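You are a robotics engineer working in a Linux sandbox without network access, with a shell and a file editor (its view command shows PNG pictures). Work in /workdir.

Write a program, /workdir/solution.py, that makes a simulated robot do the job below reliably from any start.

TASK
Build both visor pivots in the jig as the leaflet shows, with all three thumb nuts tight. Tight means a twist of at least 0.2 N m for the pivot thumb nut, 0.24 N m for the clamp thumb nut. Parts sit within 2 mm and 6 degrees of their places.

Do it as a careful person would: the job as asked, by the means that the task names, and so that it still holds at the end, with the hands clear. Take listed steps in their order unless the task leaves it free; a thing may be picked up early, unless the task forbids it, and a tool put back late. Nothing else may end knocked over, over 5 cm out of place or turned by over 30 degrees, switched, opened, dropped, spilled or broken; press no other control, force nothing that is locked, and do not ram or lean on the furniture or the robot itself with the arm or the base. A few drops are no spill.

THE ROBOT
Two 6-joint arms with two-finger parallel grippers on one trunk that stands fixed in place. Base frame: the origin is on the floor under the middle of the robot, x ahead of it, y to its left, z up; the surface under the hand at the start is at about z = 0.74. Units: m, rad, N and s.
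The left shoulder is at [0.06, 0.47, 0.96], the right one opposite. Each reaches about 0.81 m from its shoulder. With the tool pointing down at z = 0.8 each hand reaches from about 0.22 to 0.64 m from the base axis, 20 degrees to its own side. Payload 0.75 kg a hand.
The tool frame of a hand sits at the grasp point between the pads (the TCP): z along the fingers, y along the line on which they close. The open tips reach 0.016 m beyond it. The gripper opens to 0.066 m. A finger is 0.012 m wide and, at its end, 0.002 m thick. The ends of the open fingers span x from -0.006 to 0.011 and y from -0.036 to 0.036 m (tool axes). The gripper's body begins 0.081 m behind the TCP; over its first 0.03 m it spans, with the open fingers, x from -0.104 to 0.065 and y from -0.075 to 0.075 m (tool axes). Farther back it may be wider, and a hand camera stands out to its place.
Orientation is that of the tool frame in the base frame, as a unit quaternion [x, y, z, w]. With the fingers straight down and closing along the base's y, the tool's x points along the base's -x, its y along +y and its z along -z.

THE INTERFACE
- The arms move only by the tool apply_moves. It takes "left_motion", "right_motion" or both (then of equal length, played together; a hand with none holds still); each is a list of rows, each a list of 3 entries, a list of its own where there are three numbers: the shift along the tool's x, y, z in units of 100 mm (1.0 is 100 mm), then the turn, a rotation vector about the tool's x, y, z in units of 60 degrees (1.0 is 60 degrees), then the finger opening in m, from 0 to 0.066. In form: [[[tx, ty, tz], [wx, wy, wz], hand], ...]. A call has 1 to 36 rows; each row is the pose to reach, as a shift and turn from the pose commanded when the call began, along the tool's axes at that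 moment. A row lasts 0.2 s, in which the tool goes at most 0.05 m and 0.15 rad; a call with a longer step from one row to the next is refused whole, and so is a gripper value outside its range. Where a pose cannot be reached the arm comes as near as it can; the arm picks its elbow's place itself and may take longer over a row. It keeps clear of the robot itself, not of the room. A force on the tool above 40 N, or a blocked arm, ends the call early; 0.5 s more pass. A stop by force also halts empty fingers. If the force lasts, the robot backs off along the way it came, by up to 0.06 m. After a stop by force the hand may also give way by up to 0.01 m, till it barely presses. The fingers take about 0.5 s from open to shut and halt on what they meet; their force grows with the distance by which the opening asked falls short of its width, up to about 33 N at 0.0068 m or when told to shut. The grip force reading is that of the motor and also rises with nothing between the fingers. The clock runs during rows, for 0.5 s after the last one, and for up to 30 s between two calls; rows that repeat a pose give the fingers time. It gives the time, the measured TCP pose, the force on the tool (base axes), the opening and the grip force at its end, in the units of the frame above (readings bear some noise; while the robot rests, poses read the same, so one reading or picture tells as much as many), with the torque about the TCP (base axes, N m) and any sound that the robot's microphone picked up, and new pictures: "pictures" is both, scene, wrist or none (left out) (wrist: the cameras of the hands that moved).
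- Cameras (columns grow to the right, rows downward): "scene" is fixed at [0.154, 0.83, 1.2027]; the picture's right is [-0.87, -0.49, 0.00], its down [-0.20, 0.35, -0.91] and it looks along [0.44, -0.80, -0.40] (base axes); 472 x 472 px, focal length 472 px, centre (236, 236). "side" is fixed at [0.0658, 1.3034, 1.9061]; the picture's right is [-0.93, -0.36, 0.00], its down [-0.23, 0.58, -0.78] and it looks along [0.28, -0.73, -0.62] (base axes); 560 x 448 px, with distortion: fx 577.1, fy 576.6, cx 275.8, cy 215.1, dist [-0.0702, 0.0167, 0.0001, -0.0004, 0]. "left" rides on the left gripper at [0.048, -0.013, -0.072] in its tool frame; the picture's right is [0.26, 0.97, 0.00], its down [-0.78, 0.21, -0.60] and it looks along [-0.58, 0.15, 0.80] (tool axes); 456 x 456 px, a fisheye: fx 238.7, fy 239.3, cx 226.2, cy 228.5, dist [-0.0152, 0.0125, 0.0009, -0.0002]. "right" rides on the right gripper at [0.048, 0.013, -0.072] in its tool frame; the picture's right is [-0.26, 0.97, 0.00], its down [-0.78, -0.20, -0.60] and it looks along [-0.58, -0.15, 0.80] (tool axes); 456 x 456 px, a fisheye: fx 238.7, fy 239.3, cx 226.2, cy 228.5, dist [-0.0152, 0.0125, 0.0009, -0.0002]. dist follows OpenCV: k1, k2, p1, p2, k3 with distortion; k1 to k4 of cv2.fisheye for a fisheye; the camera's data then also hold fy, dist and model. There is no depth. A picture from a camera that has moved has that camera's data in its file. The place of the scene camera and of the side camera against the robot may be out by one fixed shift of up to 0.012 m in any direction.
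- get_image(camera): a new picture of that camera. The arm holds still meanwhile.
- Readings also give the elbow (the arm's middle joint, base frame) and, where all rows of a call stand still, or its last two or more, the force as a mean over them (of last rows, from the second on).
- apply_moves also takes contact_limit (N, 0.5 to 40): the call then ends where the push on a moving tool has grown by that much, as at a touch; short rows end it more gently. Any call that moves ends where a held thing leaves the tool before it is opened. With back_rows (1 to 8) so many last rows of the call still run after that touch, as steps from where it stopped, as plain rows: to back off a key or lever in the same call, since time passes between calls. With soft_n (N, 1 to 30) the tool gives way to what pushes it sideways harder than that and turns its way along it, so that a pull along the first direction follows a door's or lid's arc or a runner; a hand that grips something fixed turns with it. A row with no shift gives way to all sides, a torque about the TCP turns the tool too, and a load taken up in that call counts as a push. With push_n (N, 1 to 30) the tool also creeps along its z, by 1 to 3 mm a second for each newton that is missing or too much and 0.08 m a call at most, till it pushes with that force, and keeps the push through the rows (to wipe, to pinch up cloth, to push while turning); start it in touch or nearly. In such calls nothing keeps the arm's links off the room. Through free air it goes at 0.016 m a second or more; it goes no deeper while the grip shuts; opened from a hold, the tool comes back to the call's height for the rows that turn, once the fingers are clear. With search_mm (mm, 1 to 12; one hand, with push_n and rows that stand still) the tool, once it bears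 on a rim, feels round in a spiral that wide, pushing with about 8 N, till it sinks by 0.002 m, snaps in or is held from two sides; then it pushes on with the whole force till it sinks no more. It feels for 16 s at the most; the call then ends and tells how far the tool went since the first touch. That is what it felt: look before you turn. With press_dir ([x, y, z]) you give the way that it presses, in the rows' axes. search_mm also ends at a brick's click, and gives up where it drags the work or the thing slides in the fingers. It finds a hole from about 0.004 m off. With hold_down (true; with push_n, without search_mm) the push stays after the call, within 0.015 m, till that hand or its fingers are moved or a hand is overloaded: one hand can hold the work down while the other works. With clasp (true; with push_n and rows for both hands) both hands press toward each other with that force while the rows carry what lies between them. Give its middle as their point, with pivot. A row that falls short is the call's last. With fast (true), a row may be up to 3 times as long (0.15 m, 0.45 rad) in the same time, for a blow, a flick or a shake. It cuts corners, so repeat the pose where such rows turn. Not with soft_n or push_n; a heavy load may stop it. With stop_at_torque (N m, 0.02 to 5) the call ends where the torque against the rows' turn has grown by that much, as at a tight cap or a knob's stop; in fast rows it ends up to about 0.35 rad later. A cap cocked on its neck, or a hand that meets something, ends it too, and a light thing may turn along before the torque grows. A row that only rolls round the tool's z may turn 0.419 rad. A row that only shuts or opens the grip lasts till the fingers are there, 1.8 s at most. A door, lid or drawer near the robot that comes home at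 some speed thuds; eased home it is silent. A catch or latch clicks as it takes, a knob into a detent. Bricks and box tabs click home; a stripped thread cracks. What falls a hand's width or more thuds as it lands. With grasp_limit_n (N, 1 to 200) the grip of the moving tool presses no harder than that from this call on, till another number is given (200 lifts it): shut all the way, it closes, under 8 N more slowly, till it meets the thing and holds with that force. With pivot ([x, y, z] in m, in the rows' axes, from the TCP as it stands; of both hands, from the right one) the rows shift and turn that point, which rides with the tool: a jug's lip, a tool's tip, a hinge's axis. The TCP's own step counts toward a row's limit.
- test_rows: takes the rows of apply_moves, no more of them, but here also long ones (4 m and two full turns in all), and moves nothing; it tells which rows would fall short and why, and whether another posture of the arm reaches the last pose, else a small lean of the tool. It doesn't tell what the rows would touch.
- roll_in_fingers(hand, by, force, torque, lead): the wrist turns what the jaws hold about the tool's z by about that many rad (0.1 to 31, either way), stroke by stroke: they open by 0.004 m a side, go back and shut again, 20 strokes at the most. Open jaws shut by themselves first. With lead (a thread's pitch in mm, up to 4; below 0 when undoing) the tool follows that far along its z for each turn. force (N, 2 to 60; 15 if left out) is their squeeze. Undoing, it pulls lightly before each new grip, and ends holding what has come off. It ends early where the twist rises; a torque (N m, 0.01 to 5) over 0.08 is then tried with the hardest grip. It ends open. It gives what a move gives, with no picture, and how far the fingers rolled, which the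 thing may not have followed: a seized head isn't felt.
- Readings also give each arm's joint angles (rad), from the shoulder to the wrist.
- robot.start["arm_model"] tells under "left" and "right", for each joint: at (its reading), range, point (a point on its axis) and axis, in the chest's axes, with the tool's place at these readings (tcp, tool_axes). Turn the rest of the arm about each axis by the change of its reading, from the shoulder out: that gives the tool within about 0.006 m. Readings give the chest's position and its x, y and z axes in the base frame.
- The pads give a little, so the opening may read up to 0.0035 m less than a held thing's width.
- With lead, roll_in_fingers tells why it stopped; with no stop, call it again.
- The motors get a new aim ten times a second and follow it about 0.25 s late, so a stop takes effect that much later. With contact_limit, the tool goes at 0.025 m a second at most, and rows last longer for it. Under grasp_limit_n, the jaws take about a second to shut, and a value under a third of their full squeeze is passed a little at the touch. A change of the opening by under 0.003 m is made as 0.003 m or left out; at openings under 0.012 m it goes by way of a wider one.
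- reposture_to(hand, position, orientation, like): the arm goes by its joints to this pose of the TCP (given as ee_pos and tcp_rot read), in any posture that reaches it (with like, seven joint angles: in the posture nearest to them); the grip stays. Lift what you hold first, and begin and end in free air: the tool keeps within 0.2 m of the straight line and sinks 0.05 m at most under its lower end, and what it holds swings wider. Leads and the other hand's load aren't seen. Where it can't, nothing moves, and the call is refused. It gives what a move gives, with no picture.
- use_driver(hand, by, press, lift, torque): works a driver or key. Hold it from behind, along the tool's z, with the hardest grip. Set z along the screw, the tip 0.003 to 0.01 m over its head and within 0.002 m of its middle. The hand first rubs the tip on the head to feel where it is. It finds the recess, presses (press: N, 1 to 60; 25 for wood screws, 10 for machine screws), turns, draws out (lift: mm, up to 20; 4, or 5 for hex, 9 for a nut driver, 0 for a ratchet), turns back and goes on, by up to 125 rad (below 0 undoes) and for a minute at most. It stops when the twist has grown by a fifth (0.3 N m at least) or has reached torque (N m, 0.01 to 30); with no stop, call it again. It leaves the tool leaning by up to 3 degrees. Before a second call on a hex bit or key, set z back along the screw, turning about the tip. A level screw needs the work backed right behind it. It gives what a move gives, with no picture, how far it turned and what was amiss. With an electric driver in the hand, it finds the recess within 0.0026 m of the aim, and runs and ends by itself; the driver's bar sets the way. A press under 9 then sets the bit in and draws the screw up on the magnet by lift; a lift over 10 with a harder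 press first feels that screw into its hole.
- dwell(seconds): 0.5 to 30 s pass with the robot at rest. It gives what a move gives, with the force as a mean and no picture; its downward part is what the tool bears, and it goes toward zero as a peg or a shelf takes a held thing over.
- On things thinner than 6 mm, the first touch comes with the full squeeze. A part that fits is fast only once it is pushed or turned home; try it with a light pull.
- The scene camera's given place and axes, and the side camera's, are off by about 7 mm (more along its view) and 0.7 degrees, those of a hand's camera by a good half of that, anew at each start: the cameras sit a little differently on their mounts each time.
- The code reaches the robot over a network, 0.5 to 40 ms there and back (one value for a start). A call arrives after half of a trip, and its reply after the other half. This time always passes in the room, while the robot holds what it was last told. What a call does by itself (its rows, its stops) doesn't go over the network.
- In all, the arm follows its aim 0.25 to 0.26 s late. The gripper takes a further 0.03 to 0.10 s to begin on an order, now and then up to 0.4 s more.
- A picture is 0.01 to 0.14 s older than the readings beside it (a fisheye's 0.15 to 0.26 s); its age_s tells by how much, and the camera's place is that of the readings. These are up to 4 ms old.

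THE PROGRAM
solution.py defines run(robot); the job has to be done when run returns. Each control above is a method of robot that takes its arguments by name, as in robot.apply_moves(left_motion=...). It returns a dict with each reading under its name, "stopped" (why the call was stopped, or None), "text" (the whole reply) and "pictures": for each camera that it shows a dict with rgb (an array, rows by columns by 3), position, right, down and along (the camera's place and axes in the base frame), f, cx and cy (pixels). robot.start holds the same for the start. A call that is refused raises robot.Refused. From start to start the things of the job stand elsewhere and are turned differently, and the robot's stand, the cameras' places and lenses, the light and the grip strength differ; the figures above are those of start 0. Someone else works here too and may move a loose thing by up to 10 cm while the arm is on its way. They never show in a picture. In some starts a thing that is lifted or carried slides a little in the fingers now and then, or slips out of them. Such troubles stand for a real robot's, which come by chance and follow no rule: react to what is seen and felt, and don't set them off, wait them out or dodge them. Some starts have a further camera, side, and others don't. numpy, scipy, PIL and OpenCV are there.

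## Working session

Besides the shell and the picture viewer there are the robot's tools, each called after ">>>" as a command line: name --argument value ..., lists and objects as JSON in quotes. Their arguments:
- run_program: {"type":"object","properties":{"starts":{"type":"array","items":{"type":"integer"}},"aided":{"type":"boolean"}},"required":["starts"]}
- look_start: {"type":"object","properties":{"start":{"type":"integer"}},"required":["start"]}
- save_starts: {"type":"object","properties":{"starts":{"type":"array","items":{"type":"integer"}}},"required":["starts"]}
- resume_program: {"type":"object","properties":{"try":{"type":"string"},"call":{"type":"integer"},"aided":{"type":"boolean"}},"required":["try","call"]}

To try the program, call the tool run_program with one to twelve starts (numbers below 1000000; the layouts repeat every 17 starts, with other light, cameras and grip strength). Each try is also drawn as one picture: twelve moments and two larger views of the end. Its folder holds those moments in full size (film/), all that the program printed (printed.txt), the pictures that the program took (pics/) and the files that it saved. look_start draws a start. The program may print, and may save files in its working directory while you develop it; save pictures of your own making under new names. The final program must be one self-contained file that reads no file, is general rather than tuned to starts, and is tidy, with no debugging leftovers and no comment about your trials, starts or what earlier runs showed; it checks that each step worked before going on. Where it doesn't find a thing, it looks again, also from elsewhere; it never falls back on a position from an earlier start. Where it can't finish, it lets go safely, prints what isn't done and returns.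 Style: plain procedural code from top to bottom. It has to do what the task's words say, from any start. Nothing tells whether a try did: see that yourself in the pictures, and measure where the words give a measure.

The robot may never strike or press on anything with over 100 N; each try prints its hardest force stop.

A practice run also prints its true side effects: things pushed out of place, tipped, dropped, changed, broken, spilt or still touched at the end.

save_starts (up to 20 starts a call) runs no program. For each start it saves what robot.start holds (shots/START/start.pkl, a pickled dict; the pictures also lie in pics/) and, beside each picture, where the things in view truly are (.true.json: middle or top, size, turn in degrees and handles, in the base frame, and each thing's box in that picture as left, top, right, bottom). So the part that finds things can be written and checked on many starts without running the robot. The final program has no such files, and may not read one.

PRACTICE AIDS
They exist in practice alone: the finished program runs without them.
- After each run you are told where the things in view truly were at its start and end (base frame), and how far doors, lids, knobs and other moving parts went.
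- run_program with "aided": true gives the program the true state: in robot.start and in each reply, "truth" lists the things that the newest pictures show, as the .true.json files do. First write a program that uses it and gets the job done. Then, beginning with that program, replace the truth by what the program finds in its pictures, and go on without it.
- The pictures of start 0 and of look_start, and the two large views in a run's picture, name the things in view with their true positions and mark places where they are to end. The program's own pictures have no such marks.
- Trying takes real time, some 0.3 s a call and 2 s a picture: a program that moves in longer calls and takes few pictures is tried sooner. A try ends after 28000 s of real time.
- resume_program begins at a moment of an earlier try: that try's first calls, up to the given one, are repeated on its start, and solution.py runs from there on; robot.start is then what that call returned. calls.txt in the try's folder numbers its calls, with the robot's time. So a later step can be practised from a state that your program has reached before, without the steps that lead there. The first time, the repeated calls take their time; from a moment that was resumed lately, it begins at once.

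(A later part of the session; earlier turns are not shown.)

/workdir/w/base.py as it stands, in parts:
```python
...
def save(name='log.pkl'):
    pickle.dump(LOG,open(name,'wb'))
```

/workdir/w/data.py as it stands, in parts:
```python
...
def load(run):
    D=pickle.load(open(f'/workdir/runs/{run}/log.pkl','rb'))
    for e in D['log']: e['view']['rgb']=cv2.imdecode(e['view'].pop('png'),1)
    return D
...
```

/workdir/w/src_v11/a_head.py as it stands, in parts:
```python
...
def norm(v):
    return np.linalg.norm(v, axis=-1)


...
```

>>> run_program --starts '[127,128,130,131,132,133,134,137,138,139,141,142]' --aided false

```text
start 127: the program ran to its end; ended at 6656 s after 3685 calls; force stops 0; side effects: none; picture: runs/037_start127/film.png
truly, at the start (base frame, m): pivot jig middle [0.51, 0.0, 0.761], turned -90.0 degrees; back plate middle [0.382, 0.187, 0.766], turned 170.0 degrees; ratchet wheel middle [0.577, 0.286, 0.752], turned -143.0 degrees; pawl middle [0.35, 0.343, 0.748], turned -68.0 degrees; buffer middle [0.637, 0.355, 0.744], turned -24.0 degrees; release catch middle [0.532, 0.383, 0.756], turned 87.0 degrees; pivot cover middle [0.625, 0.183, 0.75], turned 98.0 degrees; back plate middle [0.396, -0.219, 0.766], turned 83.0 degrees; ratchet wheel middle [0.497, -0.218, 0.752], turned -121.0 degrees; pawl middle [0.554, -0.29, 0.752], turned -21.0 degrees; buffer middle [0.454, -0.419, 0.752], turned 163.0 degrees; release catch middle [0.418, -0.361, 0.756], turned 49.0 degrees; pivot cover middle [0.577, -0.213, 0.752], turned 94.0 degrees; pivot thumb nut middle [0.472, 0.383, 0.753], turned 3.0 degrees; pivot thumb nut middle [0.551, -0.348, 0.753], turned -90.0 degrees; clamp thumb nut middle [0.622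, -0.366, 0.748], turned -55.0 degrees
truly, at the end (base frame, m): pivot jig middle [0.373, -0.055, 0.761], turned -88.0 degrees; back plate middle [0.371, 0.007, 0.778], turned 92.0 degrees; ratchet wheel middle [0.371, -0.001, 0.772], turned 143.0 degrees; pawl middle [0.354, 0.032, 0.772], turned 92.0 degrees; buffer middle [0.368, 0.031, 0.772], turned -7.0 degrees; release catch middle [0.385, 0.049, 0.775], turned 92.0 degrees; pivot cover middle [0.37, 0.017, 0.781], turned 92.0 degrees; back plate middle [0.375, -0.117, 0.778], turned -88.0 degrees; ratchet wheel middle [0.375, -0.108, 0.772], turned -59.0 degrees; pawl middle [0.391, -0.142, 0.772], turned -82.0 degrees; buffer middle [0.378, -0.14, 0.772], turned 166.0 degrees; release catch middle [0.361, -0.159, 0.775], turned -87.0 degrees; pivot cover middle [0.376, -0.126, 0.781], turned -89.0 degrees; pivot thumb nut middle [0.371, -0.001, 0.79], turned -54.0 degrees; pivot thumb nut middle [0.375, -0.109, 0.79], turned -74.0 degrees; clamp thumb nut middle [0.373, -0.055, 0.775], turned -84.0 degrees
Mishap: the plate slipped out of the fingers
Both pivots are built and all three nuts are tight.

start 128: the program ran to its end; ended at 2346 s after 1243 calls; force stops 0; side effects: none; picture: runs/037_start128/film.png
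truly, at the start (base frame, m): pivot jig middle [0.46, 0.118, 0.761], turned -126.0 degrees; back plate middle [0.453, 0.325, 0.766], turned -166.0 degrees; ratchet wheel middle [0.49, 0.521, 0.752], turned 121.0 degrees; pawl middle [0.315, 0.294, 0.752], turned -18.0 degrees; buffer middle [0.304, 0.328, 0.744], turned -81.0 degrees; release catch middle [0.303, 0.442, 0.754], turned -154.0 degrees; pivot cover middle [0.583, 0.403, 0.749], turned -91.0 degrees; back plate middle [0.345, -0.116, 0.766], turned 156.0 degrees; ratchet wheel middle [0.383, -0.217, 0.752], turned 156.0 degrees; pawl middle [0.465, -0.237, 0.752], turned 46.0 degrees; buffer middle [0.476, -0.34, 0.744], turned 121.0 degrees; release catch middle [0.298, -0.208, 0.748], turned 89.0 degrees; pivot cover middle [0.534, -0.135, 0.752], turned 90.0 degrees; pivot thumb nut middle [0.311, 0.37, 0.752], turned 122.0 degrees; pivot thumb nut middle [0.537, -0.222, 0.753], turned -17.0 degrees; clamp thumb nut middle [0.433, -0.344, 0.748], turned 104.0 degrees
truly, at the end (base frame, m): pivot jig middle [0.457, 0.12, 0.761], turned -126.0 degrees; back plate middle [0.493, 0.17, 0.778], turned 54.0 degrees; ratchet wheel middle [0.489, 0.164, 0.772], turned -20.0 degrees; pawl middle [0.418, 0.039, 0.772], turned -128.0 degrees; buffer middle [0.506, 0.191, 0.772], turned -115.0 degrees; release catch middle [0.383, 0.045, 0.775], turned -126.0 degrees; pivot cover middle [0.414, 0.062, 0.781], turned -126.0 degrees; back plate middle [0.42, 0.07, 0.778], turned -126.0 degrees; ratchet wheel middle [0.425, 0.076, 0.772], turned -179.0 degrees; pawl middle [0.495, 0.201, 0.772], turned 52.0 degrees; release catch middle [0.531, 0.194, 0.775], turned 54.0 degrees; pivot cover middle [0.499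, 0.178, 0.781], turned 54.0 degrees; pivot thumb nut middle [0.489, 0.164, 0.79], turned 98.0 degrees; pivot thumb nut middle [0.425, 0.076, 0.79], turned -36.0 degrees; clamp thumb nut middle [0.457, 0.12, 0.775], turned -152.0 degrees; grey parts board middle [0.44, 0.405, 0.744], turned -90.0 degrees
Mishap: the buffer is not where it seemed to be
Both pivots are built and all three nuts are tight.

start 130: the program ran to its end; ended at 3441 s after 1721 calls; force stops 0; side effects: none; picture: runs/037_start130/film.png
truly, at the start (base frame, m): pivot jig middle [0.513, 0.084, 0.761], turned -163.0 degrees; back plate middle [0.381, 0.355, 0.766], turned -106.0 degrees; ratchet wheel middle [0.611, 0.544, 0.752], turned -41.0 degrees; pawl middle [0.341, 0.504, 0.744], turned 92.0 degrees; buffer middle [0.528, 0.526, 0.752], turned 96.0 degrees; release catch middle [0.489, 0.401, 0.756], turned 30.0 degrees; pivot cover middle [0.596, 0.45, 0.752], turned 168.0 degrees; back plate middle [0.379, -0.083, 0.766], turned -126.0 degrees; ratchet wheel middle [0.474, -0.073, 0.752], turned -124.0 degrees; pawl middle [0.469, -0.168, 0.752], turned 166.0 degrees; buffer middle [0.538, -0.028, 0.744], turned -79.0 degrees; release catch middle [0.376, -0.222, 0.756], turned 115.0 degrees; pivot cover middle [0.562, -0.106, 0.752], turned -91.0 degrees; pivot thumb nut middle [0.522, 0.574, 0.753], turned 86.0 degrees; pivot thumb nut middle [0.563, -0.196, 0.753], turned -89.0 degrees; clamp thumb nut middle [0.528, -0.257, 0.756], turned -106.0 degrees
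truly, at the end (base frame, m): pivot jig middle [0.442, 0.183, 0.761], turned -175.0 degrees; back plate middle [0.504, 0.189, 0.778], turned 5.0 degrees; ratchet wheel middle [0.496, 0.188, 0.772], turned -38.0 degrees; pawl middle [0.356, 0.158, 0.772], turned -177.0 degrees; buffer middle [0.528, 0.193, 0.772], turned 35.0 degrees; release catch middle [0.337, 0.189, 0.775], turned -174.0 degrees; pivot cover middle [0.371, 0.176, 0.781], turned -174.0 degrees; back plate middle [0.381, 0.177, 0.778], turned -174.0 degrees; ratchet wheel middle [0.388, 0.178, 0.772], turned -132.0 degrees; pawl middle [0.528, 0.207, 0.772], turned 5.0 degrees; buffer middle [0.357, 0.172, 0.772], turned 46.0 degrees; release catch middle [0.547, 0.176, 0.775], turned 4.0 degrees; pivot cover middle [0.514, 0.189, 0.781], turned 5.0 degrees; pivot thumb nut middle [0.496, 0.188, 0.79], turned 1.0 degrees; pivot thumb nut middle [0.389, 0.178, 0.79], turned -149.0 degrees; clamp thumb nut middle [0.442, 0.183, 0.775], turned 89.0 degrees
Mishap: the buffer cannot be taken
Mishap: the buffer does not go onto its pin
Mishap: the cover has tipped in the fingers
Both pivots are built and all three nuts are tight.

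start 131: the program ran to its end; ended at 2273 s after 1266 calls; force stops 0; side effects: none; picture: runs/037_start131/film.png
truly, at the start (base frame, m): pivot jig middle [0.428, -0.132, 0.761], turned 175.0 degrees; back plate middle [0.349, 0.137, 0.766], turned 175.0 degrees; ratchet wheel middle [0.296, 0.205, 0.744], turned 10.0 degrees; pawl middle [0.547, 0.388, 0.744], turned 151.0 degrees; buffer middle [0.29, 0.252, 0.744], turned -89.0 degrees; release catch middle [0.46, 0.265, 0.756], turned 85.0 degrees; pivot cover middle [0.511, 0.298, 0.752], turned -91.0 degrees; back plate middle [0.318, -0.301, 0.766], turned 139.0 degrees; ratchet wheel middle [0.42, -0.289, 0.752], turned -92.0 degrees; pawl middle [0.313, -0.391, 0.752], turned 5.0 degrees; buffer middle [0.319, -0.216, 0.744], turned -165.0 degrees; release catch middle [0.415, -0.44, 0.756], turned -5.0 degrees; pivot cover middle [0.537, -0.319, 0.752], turned -94.0 degrees; pivot thumb nut middle [0.411, 0.316, 0.753], turned 37.0 degrees; pivot thumb nut middle [0.419, -0.378, 0.753], turned -46.0 degrees; clamp thumb nut middle [0.32, -0.464, 0.756], turned 38.0 degrees
truly, at the end (base frame, m): pivot jig middle [0.416, -0.144, 0.761], turned 175.0 degrees; back plate middle [0.478, -0.149, 0.778], turned -5.0 degrees; ratchet wheel middle [0.47, -0.148, 0.772], turned -54.0 degrees; pawl middle [0.327, -0.152, 0.772], turned 174.0 degrees; buffer middle [0.502, -0.149, 0.772], turned -64.0 degrees; release catch middle [0.314, -0.119, 0.775], turned 176.0 degrees; pivot cover middle [0.345, -0.137, 0.781], turned 175.0 degrees; back plate middle [0.354, -0.139, 0.778], turned 175.0 degrees; ratchet wheel middle [0.363, -0.14, 0.772], turned -127.0 degrees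; pawl middle [0.505, -0.135, 0.772], turned -6.0 degrees; release catch middle [0.518, -0.168, 0.775], turned -5.0 degrees; pivot cover middle [0.488, -0.15, 0.781], turned -5.0 degrees; pivot thumb nut middle [0.47, -0.148, 0.79], turned -5.0 degrees; pivot thumb nut middle [0.362, -0.139, 0.79], turned -37.0 degrees; clamp thumb nut middle [0.416, -0.144, 0.775], turned 152.0 degrees; cream parts board middle [0.413, -0.364, 0.744], turned -92.0 degrees
Mishap: the plate is not where it seemed to be
Both pivots are built and all three nuts are tight.

start 132: the program ran to its end; ended at 3386 s after 1860 calls; force stops 0; side effects: none; picture: runs/037_start132/film.png
truly, at the start (base frame, m): pivot jig middle [0.425, 0.089, 0.761], turned 158.0 degrees; back plate middle [0.288, 0.293, 0.766], turned -107.0 degrees; ratchet wheel middle [0.277, 0.52, 0.752], turned -173.0 degrees; pawl middle [0.289, 0.448, 0.752], turned -177.0 degrees; buffer middle [0.517, 0.266, 0.744], turned 40.0 degrees; release catch middle [0.387, 0.434, 0.756], turned -9.0 degrees; pivot cover middle [0.524, 0.441, 0.751], turned -160.0 degrees; back plate middle [0.314, -0.169, 0.766], turned -94.0 degrees; ratchet wheel middle [0.396, -0.152, 0.752], turned -96.0 degrees; pawl middle [0.508, -0.151, 0.752], turned -156.0 degrees; buffer middle [0.319, -0.332, 0.752], turned 73.0 degrees; release catch middle [0.255, -0.342, 0.754], turned 83.0 degrees; pivot cover middle [0.466, -0.249, 0.752], turned 60.0 degrees; pivot thumb nut middle [0.307, 0.394, 0.753], turned -178.0 degrees; pivot thumb nut middle [0.289, -0.247, 0.753], turned -94.0 degrees; clamp thumb nut middle [0.386, -0.345, 0.756], turned 51.0 degrees
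truly, at the end (base frame, m): pivot jig middle [0.381, 0.14, 0.761], turned 158.0 degrees; back plate middle [0.324, 0.163, 0.778], turned 157.0 degrees; ratchet wheel middle [0.331, 0.16, 0.772], turned 149.0 degrees; pawl middle [0.468, 0.122, 0.772], turned -25.0 degrees; release catch middle [0.471, 0.085, 0.775], turned -23.0 degrees; pivot cover middle [0.447, 0.113, 0.781], turned -22.0 degrees; back plate middle [0.438, 0.116, 0.778], turned -22.0 degrees; ratchet wheel middle [0.43, 0.119, 0.772], turned 152.0 degrees; pawl middle [0.293, 0.158, 0.772], turned 154.0 degrees; buffer middle [0.461, 0.109, 0.772], turned 21.0 degrees; release catch middle [0.291, 0.194, 0.775], turned 158.0 degrees; pivot cover middle [0.314, 0.168, 0.781], turned 158.0 degrees; pivot thumb nut middle [0.331, 0.16, 0.79], turned 106.0 degrees; pivot thumb nut middle [0.431, 0.119, 0.79], turned -22.0 degrees; clamp thumb nut middle [0.381, 0.14, 0.775], turned 5.0 degrees; grey parts board middle [0.39, 0.405, 0.744], turned -90.0 degrees
Both pivots are built and all three nuts are tight.

start 133: the program ran to its end; ended at 1759 s after 952 calls; force stops 0; side effects: none; picture: runs/037_start133/film.png
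truly, at the start (base frame, m): pivot jig middle [0.473, 0.122, 0.761], turned 119.0 degrees; back plate middle [0.356, 0.385, 0.766], turned -135.0 degrees; ratchet wheel middle [0.427, 0.505, 0.752], turned -177.0 degrees; pawl middle [0.586, 0.517, 0.744], turned 3.0 degrees; buffer middle [0.414, 0.603, 0.744], turned 157.0 degrees; release catch middle [0.487, 0.322, 0.748], turned -174.0 degrees; pivot cover middle [0.52, 0.405, 0.752], turned 88.0 degrees; back plate middle [0.397, -0.161, 0.766], turned -166.0 degrees; ratchet wheel middle [0.423, -0.083, 0.752], turned -91.0 degrees; pawl middle [0.566, -0.192, 0.744], turned -87.0 degrees; buffer middle [0.519, -0.241, 0.752], turned 87.0 degrees; release catch middle [0.304, -0.251, 0.756], turned 37.0 degrees; pivot cover middle [0.497, -0.109, 0.752], turned -93.0 degrees; pivot thumb nut middle [0.587, 0.468, 0.745], turned -147.0 degrees; pivot thumb nut middle [0.496, -0.199, 0.753], turned -91.0 degrees; clamp thumb nut middle [0.475, -0.287, 0.753], turned -65.0 degrees
truly, at the end (base frame, m): pivot jig middle [0.413, 0.171, 0.761], turned 120.0 degrees; back plate middle [0.381, 0.224, 0.778], turned 120.0 degrees; ratchet wheel middle [0.385, 0.218, 0.772], turned 124.0 degrees; pawl middle [0.471, 0.104, 0.772], turned -62.0 degrees; release catch middle [0.451, 0.073, 0.775], turned -59.0 degrees; pivot cover middle [0.448, 0.109, 0.781], turned -60.0 degrees; back plate middle [0.444, 0.117, 0.778], turned -60.0 degrees; ratchet wheel middle [0.439, 0.124, 0.772], turned -150.0 degrees; pawl middle [0.354, 0.239, 0.772], turned 119.0 degrees; buffer middle [0.457, 0.098, 0.772], turned 166.0 degrees; release catch middle [0.374, 0.268, 0.775], turned 121.0 degrees; pivot cover middle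 [0.376, 0.233, 0.781], turned 120.0 degrees; pivot thumb nut middle [0.385, 0.217, 0.79], turned 139.0 degrees; pivot thumb nut middle [0.44, 0.124, 0.79], turned -87.0 degrees; clamp thumb nut middle [0.413, 0.171, 0.775], turned 151.0 degrees; grey parts board middle [0.438, 0.455, 0.744], turned -90.0 degrees
Both pivots are built and all three nuts are tight.

start 134: the program ran to its end; ended at 2662 s after 1379 calls; force stops 0; side effects: none; picture: runs/037_start134/film.png
truly, at the start (base frame, m): pivot jig middle [0.484, 0.027, 0.761], turned 5.0 degrees; back plate middle [0.432, 0.376, 0.766], turned -46.0 degrees; ratchet wheel middle [0.58, 0.421, 0.744], turned 58.0 degrees; pawl middle [0.392, 0.283, 0.752], turned -136.0 degrees; buffer middle [0.428, 0.216, 0.744], turned 70.0 degrees; release catch middle [0.311, 0.483, 0.756], turned 135.0 degrees; pivot cover middle [0.505, 0.244, 0.75], turned -167.0 degrees; back plate middle [0.327, -0.204, 0.766], turned -102.0 degrees; ratchet wheel middle [0.449, -0.176, 0.752], turned -105.0 degrees; pawl middle [0.395, -0.272, 0.752], turned -18.0 degrees; buffer middle [0.33, -0.386, 0.744], turned 28.0 degrees; release catch middle [0.409, -0.397, 0.748], turned 78.0 degrees; pivot cover middle [0.534, -0.192, 0.752], turned -12.0 degrees; pivot thumb nut middle [0.368, 0.463, 0.753], turned -173.0 degrees; pivot thumb nut middle [0.523, -0.298, 0.753], turned 41.0 degrees; clamp thumb nut middle [0.508, -0.375, 0.756], turned -15.0 degrees
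truly, at the end (base frame, m): pivot jig middle [0.394, 0.127, 0.761], turned -2.0 degrees; back plate middle [0.456, 0.125, 0.778], turned -2.0 degrees; ratchet wheel middle [0.448, 0.125, 0.772], turned 56.0 degrees; pawl middle [0.306, 0.113, 0.772], turned 178.0 degrees; release catch middle [0.291, 0.146, 0.775], turned 178.0 degrees; pivot cover middle [0.322, 0.129, 0.781], turned 178.0 degrees; back plate middle [0.332, 0.129, 0.778], turned 178.0 degrees; ratchet wheel middle [0.34, 0.129, 0.772], turned -48.0 degrees; pawl middle [0.483, 0.14, 0.772], turned -3.0 degrees; buffer middle [0.309, 0.127, 0.772], turned -1.0 degrees; release catch middle [0.498, 0.108, 0.775], turned -2.0 degrees; pivot cover middle [0.466, 0.124, 0.781], turned -2.0 degrees; pivot thumb nut middle [0.448, 0.125, 0.79], turned 109.0 degrees; pivot thumb nut middle [0.34, 0.128, 0.79], turned 28.0 degrees; clamp thumb nut middle [0.394, 0.127, 0.775], turned -25.0 degrees; grey parts board middle [0.393, 0.369, 0.744], turned -89.0 degrees
Mishap: the pawl is not where it seemed to be
Both pivots are built and all three nuts are tight.

start 137: the program ran to its end; ended at 4415 s after 2511 calls; force stops 0; side effects: none; picture: runs/037_start137/film.png
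truly, at the start (base frame, m): pivot jig middle [0.476, -0.048, 0.761], turned 134.0 degrees; back plate middle [0.371, 0.209, 0.766], turned 89.0 degrees; ratchet wheel middle [0.295, 0.154, 0.744], turned 95.0 degrees; pawl middle [0.455, 0.374, 0.752], turned -73.0 degrees; buffer middle [0.293, 0.338, 0.744], turned 39.0 degrees; release catch middle [0.496, 0.191, 0.756], turned 96.0 degrees; pivot cover middle [0.586, 0.359, 0.75], turned -83.0 degrees; back plate middle [0.354, -0.375, 0.766], turned 42.0 degrees; ratchet wheel middle [0.325, -0.274, 0.752], turned -3.0 degrees; pawl middle [0.441, -0.355, 0.752], turned -95.0 degrees; buffer middle [0.552, -0.422, 0.752], turned -33.0 degrees; release catch middle [0.304, -0.215, 0.748], turned -103.0 degrees; pivot cover middle [0.515, -0.304, 0.752], turned -93.0 degrees; pivot thumb nut middle [0.583, 0.125, 0.745], turned 44.0 degrees; pivot thumb nut middle [0.374, -0.289, 0.753], turned -162.0 degrees; clamp thumb nut middle [0.471, -0.426, 0.756], turned 46.0 degrees
truly, at the end (base frame, m): pivot jig middle [0.431, -0.09, 0.761], turned 137.0 degrees; back plate middle [0.476, -0.132, 0.778], turned -43.0 degrees; ratchet wheel middle [0.47, -0.127, 0.772], turned -8.0 degrees; pawl middle [0.355, -0.042, 0.772], turned 135.0 degrees; release catch middle [0.365, -0.008, 0.775], turned 137.0 degrees; pivot cover middle [0.378, -0.041, 0.781], turned 137.0 degrees; back plate middle [0.385, -0.047, 0.778], turned 137.0 degrees; ratchet wheel middle [0.391, -0.053, 0.772], turned 104.0 degrees; pawl middle [0.506, -0.138, 0.772], turned -45.0 degrees; buffer middle [0.366, -0.033, 0.772], turned 16.0 degrees; release catch middle [0.496, -0.173, 0.775], turned -44.0 degrees; pivot cover middle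 [0.483, -0.139, 0.781], turned -43.0 degrees; pivot thumb nut middle [0.47, -0.127, 0.79], turned -24.0 degrees; pivot thumb nut middle [0.391, -0.053, 0.79], turned -169.0 degrees; clamp thumb nut middle [0.431, -0.09, 0.775], turned -20.0 degrees; cream parts board middle [0.435, -0.353, 0.744], turned -91.0 degrees
Mishap: the plate is not where it seemed to be
Mishap: the cover slipped out of the fingers
Both pivots are built and all three nuts are tight.

start 138: the program ran to its end; ended at 1855 s after 997 calls; force stops 0; side effects: none; picture: runs/037_start138/film.png
truly, at the start (base frame, m): pivot jig middle [0.481, 0.202, 0.761], turned -156.0 degrees; back plate middle [0.333, 0.404, 0.766], turned 9.0 degrees; ratchet wheel middle [0.544, 0.578, 0.752], turned 143.0 degrees; pawl middle [0.406, 0.516, 0.752], turned 139.0 degrees; buffer middle [0.588, 0.392, 0.744], turned -140.0 degrees; release catch middle [0.318, 0.542, 0.756], turned -55.0 degrees; pivot cover middle [0.455, 0.434, 0.752], turned -68.0 degrees; back plate middle [0.337, -0.093, 0.766], turned -87.0 degrees; ratchet wheel middle [0.307, -0.198, 0.744], turned 93.0 degrees; pawl middle [0.379, -0.19, 0.752], turned 25.0 degrees; buffer middle [0.478, -0.268, 0.752], turned 78.0 degrees; release catch middle [0.353, -0.254, 0.756], turned -32.0 degrees; pivot cover middle [0.53, -0.1, 0.752], turned -91.0 degrees; pivot thumb nut middle [0.571, 0.489, 0.751], turned 117.0 degrees; pivot thumb nut middle [0.531, -0.19, 0.753], turned -89.0 degrees; clamp thumb nut middle [0.439, -0.025, 0.754], turned -8.0 degrees
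truly, at the end (base frame, m): pivot jig middle [0.481, 0.202, 0.761], turned -156.0 degrees; back plate middle [0.537, 0.227, 0.778], turned 24.0 degrees; ratchet wheel middle [0.53, 0.224, 0.772], turned 0.0 degrees; pawl middle [0.406, 0.152, 0.772], turned -158.0 degrees; buffer middle [0.559, 0.238, 0.772], turned 172.0 degrees; release catch middle [0.379, 0.176, 0.775], turned -158.0 degrees; pivot cover middle [0.415, 0.173, 0.781], turned -157.0 degrees; back plate middle [0.424, 0.177, 0.778], turned -157.0 degrees; ratchet wheel middle [0.431, 0.181, 0.772], turned -155.0 degrees; pawl middle [0.554, 0.252, 0.772], turned 22.0 degrees; buffer middle [0.403, 0.166, 0.772], turned 132.0 degrees; release catch middle [0.582, 0.229, 0.775], turned 24.0 degrees; pivot cover middle [0.546, 0.231, 0.781], turned 23.0 degrees; pivot thumb nut middle [0.53, 0.224, 0.79], turned 26.0 degrees; pivot thumb nut middle [0.431, 0.181, 0.79], turned 10.0 degrees; clamp thumb nut middle [0.481, 0.202, 0.775], turned 48.0 degrees
Both pivots are built and all three nuts are tight.

start 139: the program ran to its end; ended at 1687 s after 902 calls; force stops 0; side effects: none; picture: runs/037_start139/film.png
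truly, at the start (base frame, m): pivot jig middle [0.546, -0.005, 0.761], turned 0.0 degrees; back plate middle [0.349, 0.329, 0.766], turned 98.0 degrees; ratchet wheel middle [0.428, 0.265, 0.752], turned 92.0 degrees; pawl middle [0.331, 0.456, 0.752], turned 121.0 degrees; buffer middle [0.465, 0.459, 0.752], turned 54.0 degrees; release catch middle [0.403, 0.465, 0.755], turned 32.0 degrees; pivot cover middle [0.539, 0.284, 0.752], turned 56.0 degrees; back plate middle [0.338, -0.173, 0.766], turned 142.0 degrees; ratchet wheel middle [0.495, -0.186, 0.752], turned -99.0 degrees; pawl middle [0.578, -0.287, 0.749], turned 66.0 degrees; buffer middle [0.419, -0.326, 0.752], turned -177.0 degrees; release catch middle [0.3, -0.378, 0.748], turned 123.0 degrees; pivot cover middle [0.489, -0.286, 0.752], turned 43.0 degrees; pivot thumb nut middle [0.435, 0.222, 0.753], turned -5.0 degrees; pivot thumb nut middle [0.383, -0.287, 0.753], turned 174.0 degrees; clamp thumb nut middle [0.485, -0.127, 0.753], turned -16.0 degrees
truly, at the end (base frame, m): pivot jig middle [0.407, 0.138, 0.761], turned -3.0 degrees; back plate middle [0.468, 0.135, 0.778], turned -4.0 degrees; ratchet wheel middle [0.46, 0.136, 0.772], turned 118.0 degrees; pawl middle [0.317, 0.127, 0.772], turned 175.0 degrees; buffer middle [0.492, 0.135, 0.772], turned -38.0 degrees; release catch middle [0.303, 0.16, 0.775], turned 178.0 degrees; pivot cover middle [0.334, 0.143, 0.781], turned 177.0 degrees; back plate middle [0.344, 0.142, 0.778], turned 177.0 degrees; ratchet wheel middle [0.352, 0.142, 0.772], turned -44.0 degrees; pawl middle [0.495, 0.15, 0.772], turned -5.0 degrees; buffer middle [0.32, 0.141, 0.772], turned 152.0 degrees; release catch middle [0.509, 0.116, 0.775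], turned -4.0 degrees; pivot cover middle [0.478, 0.134, 0.781], turned -4.0 degrees; pivot thumb nut middle [0.46, 0.135, 0.79], turned -43.0 degrees; pivot thumb nut middle [0.352, 0.141, 0.79], turned 159.0 degrees; clamp thumb nut middle [0.407, 0.138, 0.775], turned -29.0 degrees
Both pivots are built and all three nuts are tight.

start 141: the program ran to its end; ended at 3623 s after 1987 calls; force stops 3, the hardest at 40 N; side effects: none; picture: runs/037_start141/film.png
truly, at the start (base frame, m): pivot jig middle [0.531, -0.032, 0.761], turned -84.0 degrees; back plate middle [0.325, 0.203, 0.766], turned -144.0 degrees; ratchet wheel middle [0.494, 0.369, 0.752], turned 128.0 degrees; pawl middle [0.421, 0.235, 0.752], turned 109.0 degrees; buffer middle [0.322, 0.328, 0.752], turned 171.0 degrees; release catch middle [0.498, 0.285, 0.756], turned 74.0 degrees; pivot cover middle [0.549, 0.168, 0.752], turned -139.0 degrees; back plate middle [0.365, -0.305, 0.766], turned -88.0 degrees; ratchet wheel middle [0.445, -0.28, 0.752], turned -90.0 degrees; pawl middle [0.561, -0.392, 0.752], turned -54.0 degrees; buffer middle [0.3, -0.391, 0.744], turned -99.0 degrees; release catch middle [0.389, -0.484, 0.753], turned -19.0 degrees; pivot cover middle [0.52, -0.305, 0.752], turned -92.0 degrees; pivot thumb nut middle [0.353, 0.388, 0.745], turned -111.0 degrees; pivot thumb nut middle [0.382, -0.394, 0.753], turned 99.0 degrees; clamp thumb nut middle [0.304, -0.295, 0.753], turned 9.0 degrees
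truly, at the end (base frame, m): pivot jig middle [0.393, -0.044, 0.761], turned -85.0 degrees; back plate middle [0.387, 0.019, 0.778], turned 95.0 degrees; ratchet wheel middle [0.387, 0.01, 0.772], turned -96.0 degrees; pawl middle [0.368, 0.043, 0.772], turned 92.0 degrees; buffer middle [0.382, 0.042, 0.772], turned -150.0 degrees; release catch middle [0.399, 0.062, 0.775], turned 97.0 degrees; pivot cover middle [0.386, 0.028, 0.781], turned 95.0 degrees; back plate middle [0.399, -0.105, 0.778], turned -85.0 degrees; ratchet wheel middle [0.398, -0.097, 0.772], turned -25.0 degrees; pawl middle [0.417, -0.13, 0.772], turned -86.0 degrees; buffer middle [0.403, -0.129, 0.772], turned -108.0 degrees; release catch middle [0.386, -0.148, 0.775], turned -84.0 degrees; pivot cover middle [0.399, -0.115, 0.781], turned -85.0 degrees; pivot thumb nut middle [0.387, 0.011, 0.79], turned -124.0 degrees; pivot thumb nut middle [0.398, -0.097, 0.79], turned 103.0 degrees; clamp thumb nut middle [0.393, -0.044, 0.775], turned 11.0 degrees
Both pivots are built and all three nuts are tight.

start 142: the program ran to its end; ended at 1498 s after 794 calls; force stops 1, the hardest at 40 N; side effects: none; picture: runs/037_start142/film.png
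truly, at the start (base frame, m): pivot jig middle [0.46, 0.05, 0.761], turned -90.0 degrees; back plate middle [0.418, 0.337, 0.766], turned 176.0 degrees; ratchet wheel middle [0.522, 0.462, 0.752], turned 76.0 degrees; pawl middle [0.311, 0.24, 0.749], turned -1.0 degrees; buffer middle [0.396, 0.451, 0.752], turned 11.0 degrees; release catch middle [0.567, 0.378, 0.755], turned -20.0 degrees; pivot cover middle [0.546, 0.255, 0.752], turned 76.0 degrees; back plate middle [0.365, -0.205, 0.766], turned -88.0 degrees; ratchet wheel middle [0.445, -0.18, 0.752], turned -90.0 degrees; pawl middle [0.446, -0.257, 0.752], turned -94.0 degrees; buffer middle [0.37, -0.116, 0.744], turned -137.0 degrees; release catch middle [0.391, -0.297, 0.756], turned -49.0 degrees; pivot cover middle [0.514, -0.173, 0.752], turned 79.0 degrees; pivot thumb nut middle [0.422, 0.217, 0.75], turned -42.0 degrees; pivot thumb nut middle [0.52, -0.295, 0.753], turned -90.0 degrees; clamp thumb nut middle [0.459, -0.322, 0.756], turned -33.0 degrees
truly, at the end (base frame, m): pivot jig middle [0.403, 0.042, 0.761], turned -92.0 degrees; back plate middle [0.405, 0.104, 0.778], turned 88.0 degrees; ratchet wheel middle [0.405, 0.096, 0.772], turned -18.0 degrees; pawl middle [0.39, 0.13, 0.772], turned 85.0 degrees; release catch middle [0.423, 0.145, 0.775], turned 89.0 degrees; pivot cover middle [0.406, 0.114, 0.781], turned 87.0 degrees; back plate middle [0.4, -0.021, 0.778], turned -93.0 degrees; ratchet wheel middle [0.4, -0.013, 0.772], turned -33.0 degrees; pawl middle [0.415, -0.047, 0.772], turned -93.0 degrees; buffer middle [0.401, -0.044, 0.772], turned 180.0 degrees; release catch middle [0.382, -0.061, 0.775], turned -93.0 degrees; pivot cover middle [0.399, -0.03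, 0.781], turned -92.0 degrees; pivot thumb nut middle [0.405, 0.096, 0.79], turned -46.0 degrees; pivot thumb nut middle [0.401, -0.013, 0.79], turned -91.0 degrees; clamp thumb nut middle [0.403, 0.042, 0.775], turned -2.0 degrees; grey parts board middle [0.439, 0.35, 0.744], turned -83.0 degrees
Both pivots are built and all three nuts are tight.
```

```bash
cd /workdir; cmp solution.py w/final_v11.py && echo same; grep -nE "#D|open\(|pickle|truth|note\(|keep\(" solution.py | head; cat > w/chk37.py <<'EOF'
import numpy as np
E={127:((373,-55,-88),dict(plate=[(371,7,92),(375,-117,-88)],wheel=[(371,-1),(375,-108)],pawl=[(354,32,92),(391,-142,-82)],buffer=[(368,31),(378,-140)],catch=[(385,49,92),(361,-159,-87)],cover=[(370,17,92),(376,-126,-89)],nut=[(371,-1),(375,-109)])),
128:((457,120,-126),dict(plate=[(493,170,54),(420,70,-126)],wheel=[(489,164),(425,76)],pawl=[(418,39,-128),(495,201,52)],buffer=[(506,191)],catch=[(383,45,-126),(531,194,54)],cover=[(414,62,-126),(499,178,54)],nut=[(489,164),(425,76)])),
130:((442,183,-175),dict(plate=[(504,189,5),(381,177,-174)],wheel=[(496,188),(388,178)],pawl=[(356,158,-177),(528,207,5)],buffer=[(528,193),(357,172)],catch=[(337,189,-174),(547,176,4)],cover=[(371,176,-174),(514,189,5)],nut=[(496,188),(389,178)])),
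131:((416,-144,175),dict(plate=[(478,-149,-5),(354,-139,175)],wheel=[(470,-148),(363,-140)],pawl=[(327,-152,174),(505,-135,-6)],buffer=[(502,-149)],catch=[(314,-119,176),(518,-168,-5)],cover=[(345,-137,175),(488,-150,-5)],nut=[(470,-148),(362,-139)])),
132:((381,140,158),dict(plate=[(324,163,157),(438,116,-22)],wheel=[(331,160),(430,119)],pawl=[(468,122,-25),(293,158,154)],buffer=[(461,109)],catch=[(471,85,-23),(291,194,158)],cover=[(447,113,-22),(314,168,158)],nut=[(331,160),(431,119)])),
133:((413,171,120),dict(plate=[(381,224,120),(444,117,-60)],wheel=[(385,218),(439,124)],pawl=[(471,104,-62),(354,239,119)],buffer=[(457,98)],catch=[(451,73,-59),(374,268,121)],cover=[(448,109,-60),(376,233,120)],nut=[(385,217),(440,124)])),
134:((394,127,-2),dict(plate=[(456,125,-2),(332,129,178)],wheel=[(448,125),(340,129)],pawl=[(306,113,178),(483,140,-3)],buffer=[(309,127)],catch=[(291,146,178),(498,108,-2)],cover=[(322,129,178),(466,124,-2)],nut=[(448,125),(340,128)])),
137:((431,-90,137),dict(plate=[(476,-132,-43),(385,-47,137)],wheel=[(470,-127),(391,-53)],pawl=[(355,-42,135),(506,-138,-45)],buffer=[(366,-33)],catch=[(365,-8,137),(496,-173,-44)],cover=[(378,-41,137),(483,-139,-43)],nut=[(470,-127),(391,-53)])),
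138:((481,202,-156),dict(plate=[(537,227,24),(424,177,-157)],wheel=[(530,224),(431,181)],pawl=[(406,152,-158),(554,252,22)],buffer=[(559,238),(403,166)],catch=[(379,176,-158),(582,229,24)],cover=[(415,173,-157),(546,231,23)],nut=[(530,224),(431,181)])),
139:((407,138,-3),dict(plate=[(468,135,-4),(344,142,177)],wheel=[(460,136),(352,142)],pawl=[(317,127,175),(495,150,-5)],buffer=[(492,135),(320,141)],catch=[(303,160,178),(509,116,-4)],cover=[(334,143,177),(478,134,-4)],nut=[(460,135),(352,141)])),
141:((393,-44,-85),dict(plate=[(387,19,95),(399,-105,-85)],wheel=[(387,10),(398,-97)],pawl=[(368,43,92),(417,-130,-86)],buffer=[(382,42),(403,-129)],catch=[(399,62,97),(386,-148,-84)],cover=[(386,28,95),(399,-115,-85)],nut=[(387,11),(398,-97)])),
142:((403,42,-92),dict(plate=[(405,104,88),(400,-21,-93)],wheel=[(405,96),(400,-13)],pawl=[(390,130,85),(415,-47,-93)],buffer=[(401,-44)],catch=[(423,145,89),(382,-61,-93)],cover=[(406,114,87),(399,-30,-92)],nut=[(405,96),(401,-13)]))}
N=dict(plate=62,wheel=54,pawl=87.7+16j,buffer=86+2j,catch=104-16j,cover=72,nut=54)
for s,((x,y,a),P) in E.items():
    best=None
    for da in np.linspace(-.5,.5,11):
        d=[];an=[]
        for k,L in P.items():
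            for p in L:
                z=(p[0]-x+1j*(p[1]-y))*np.exp(-1j*np.radians(a+da)); z*=np.sign(z.real)
                d.append((abs(z-N[k]),k))
                if len(p)>2: an.append((abs((p[2]-a+90)%180-90),k))
        c=sum(e[0]**2 for e in d)
        if best is None or c<best[0]: best=c,max(d),max(an)
    print(s,'worst place %.1f %s'%best[1],'worst turn %d %s'%best[2],'buffers listed',len(P['buffer']))
EOF
python w/chk37.py
python - <<'EOF'
from PIL import Image
import glob
print(sorted(glob.glob('/workdir/runs/037_start128/film/*'))[-4:])
import os
ims=[]
for s in (128,131,132,133,134,137,142,127):
    f=sorted(glob.glob(f'/workdir/runs/037_start{s}/pics/*t.png'),key=lambda x:int(os.path.basename(x).split('_')[0]))[-1]
    ims.append(Image.open(f).convert('RGB'))
W=Image.new('RGB',(456*4,456*2))
for i,m in enumerate(ims): W.paste(m,(456*(i%4),456*(i//4)))
W.save('/workdir/w/a.png')
EOF
```

```text
same
127 worst place 1.1 cover worst turn 6 pawl buffers listed 2
128 worst place 0.9 pawl worst turn 2 pawl buffers listed 1
130 worst place 1.0 buffer worst turn 2 pawl buffers listed 2
131 worst place 1.2 cover worst turn 1 pawl buffers listed 1
132 worst place 1.1 wheel worst turn 4 pawl buffers listed 1
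133 worst place 1.3 cover worst turn 2 pawl buffers listed 1
134 worst place 1.2 buffer worst turn 1 pawl buffers listed 1
137 worst place 1.0 plate worst turn 2 pawl buffers listed 1
138 worst place 1.1 pawl worst turn 2 pawl buffers listed 2
139 worst place 1.5 pawl worst turn 2 pawl buffers listed 2
141 worst place 1.5 nut worst turn 3 pawl buffers listed 2
142 worst place 1.2 wheel worst turn 3 pawl buffers listed 1
['/workdir/runs/037_start128/film/08_1232s.png', '/workdir/runs/037_start128/film/09_1609s.png', '/workdir/runs/037_start128/film/10_1979s.png', '/workdir/runs/037_start128/film/11_2346s.png']
```

View /workdir/runs/037_start142/film.png

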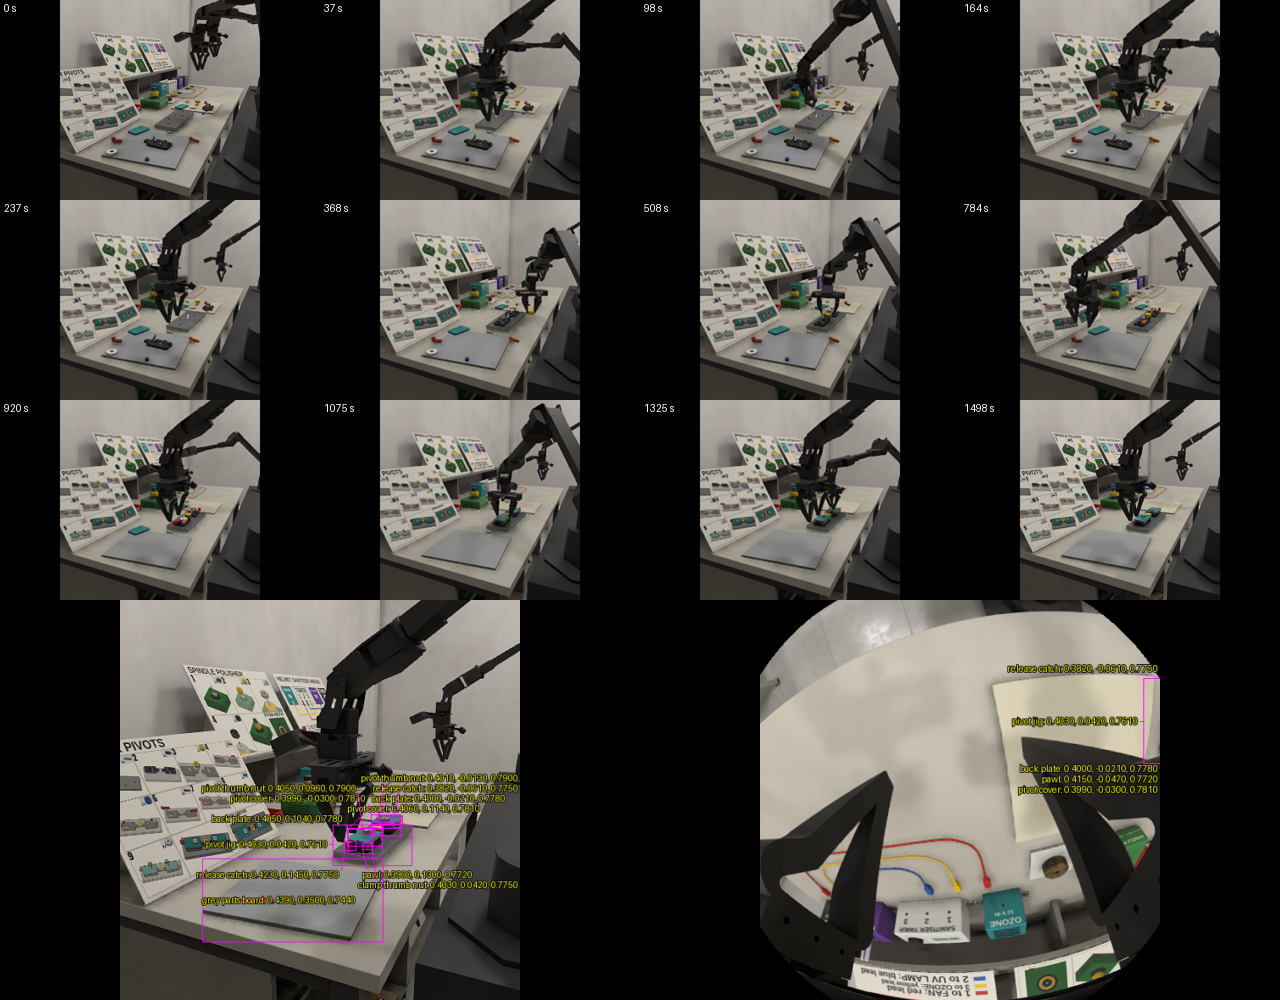

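```bash
cd /workdir; python - <<'EOF'
from PIL import Image, ImageDraw
import glob,os,json,numpy as np,cv2
# latest hand picture with no cover yet over each pivot is hard to name, so show the pictures in which the cover is being aimed
J={128:(457,120,-126),131:(416,-144,175),132:(381,140,158),133:(413,171,120),134:(394,127,-2),137:(431,-90,137),142:(403,42,-92)}
W=Image.new('RGB',(7*240,2*240))
for i,(s,(x,y,a)) in enumerate(J.items()):
    fs=sorted(glob.glob(f'runs/037_start{s}/pics/*t.json'),key=lambda x:int(os.path.basename(x).split('_')[0]))[-110:]
    for j,sg in enumerate((1,-1)):
        z=sg*(86+2j)*np.exp(1j*np.radians(a));P=np.array([x+z.real,y+z.imag,776])/1000
        for f in fs[::-1]:
            p=json.load(open(f));d=P-np.array(p['position']);v=np.array([d@p['right'],d@p['down'],d@p['along']])
            if v[2]<=0 or np.linalg.norm(d)>.17: continue
            th=np.arctan2(np.hypot(v[0],v[1]),v[2]);u=np.array([p['cx'],p['cy']])+p['f']*th*v[:2]/np.hypot(v[0],v[1])
            if u.min()<60 or u.max()>396: continue
            im=cv2.imread(f[:-4]+'png');c=im[int(u[1])-25:int(u[1])+25,int(u[0])-25:int(u[0])+25].astype(float)
            if ((c[...,0]>1.5*c[...,1])&(c[...,0]>2*c[...,2])&(c[...,0]>50)).sum()>150:
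                t=Image.fromarray(im[int(u[1])-60:int(u[1])+60,int(u[0])-60:int(u[0])+60,::-1]).resize((240,240));ImageDraw.Draw(t).text((2,2),f'{s} {os.path.basename(f)[:-5]}',fill='yellow');W.paste(t,(240*i,240*j));break
W.save('w/a.png')
EOF
```

```text
(no output)
```

View /workdir/w/a.png

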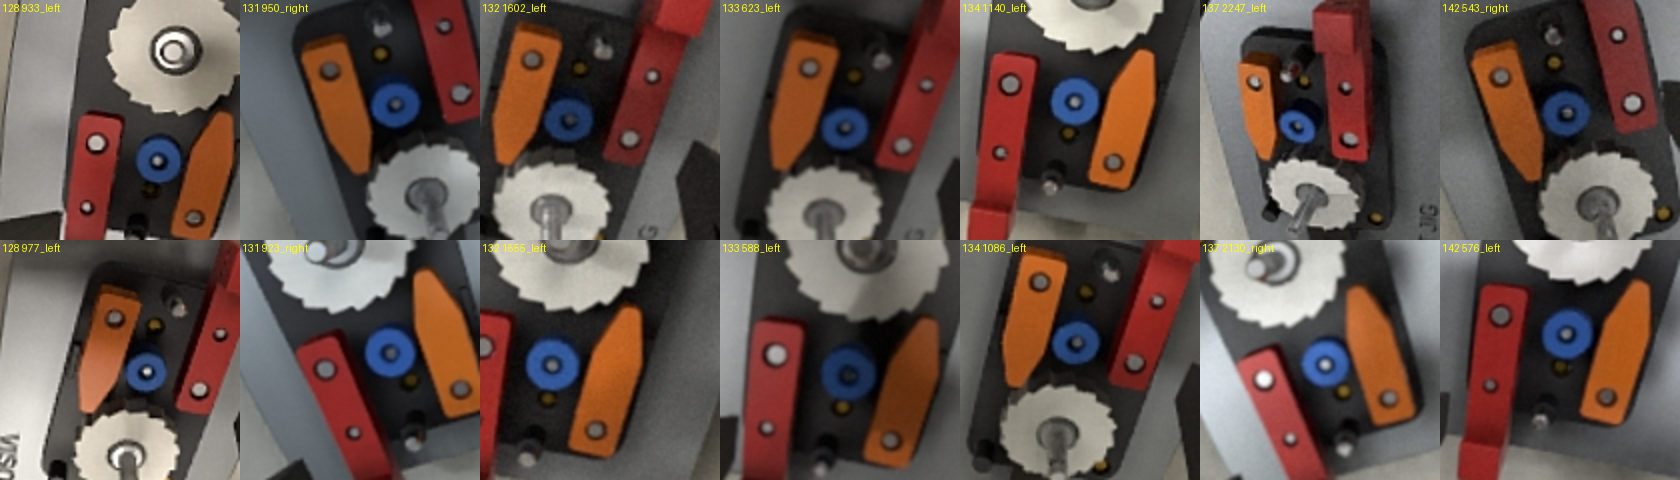

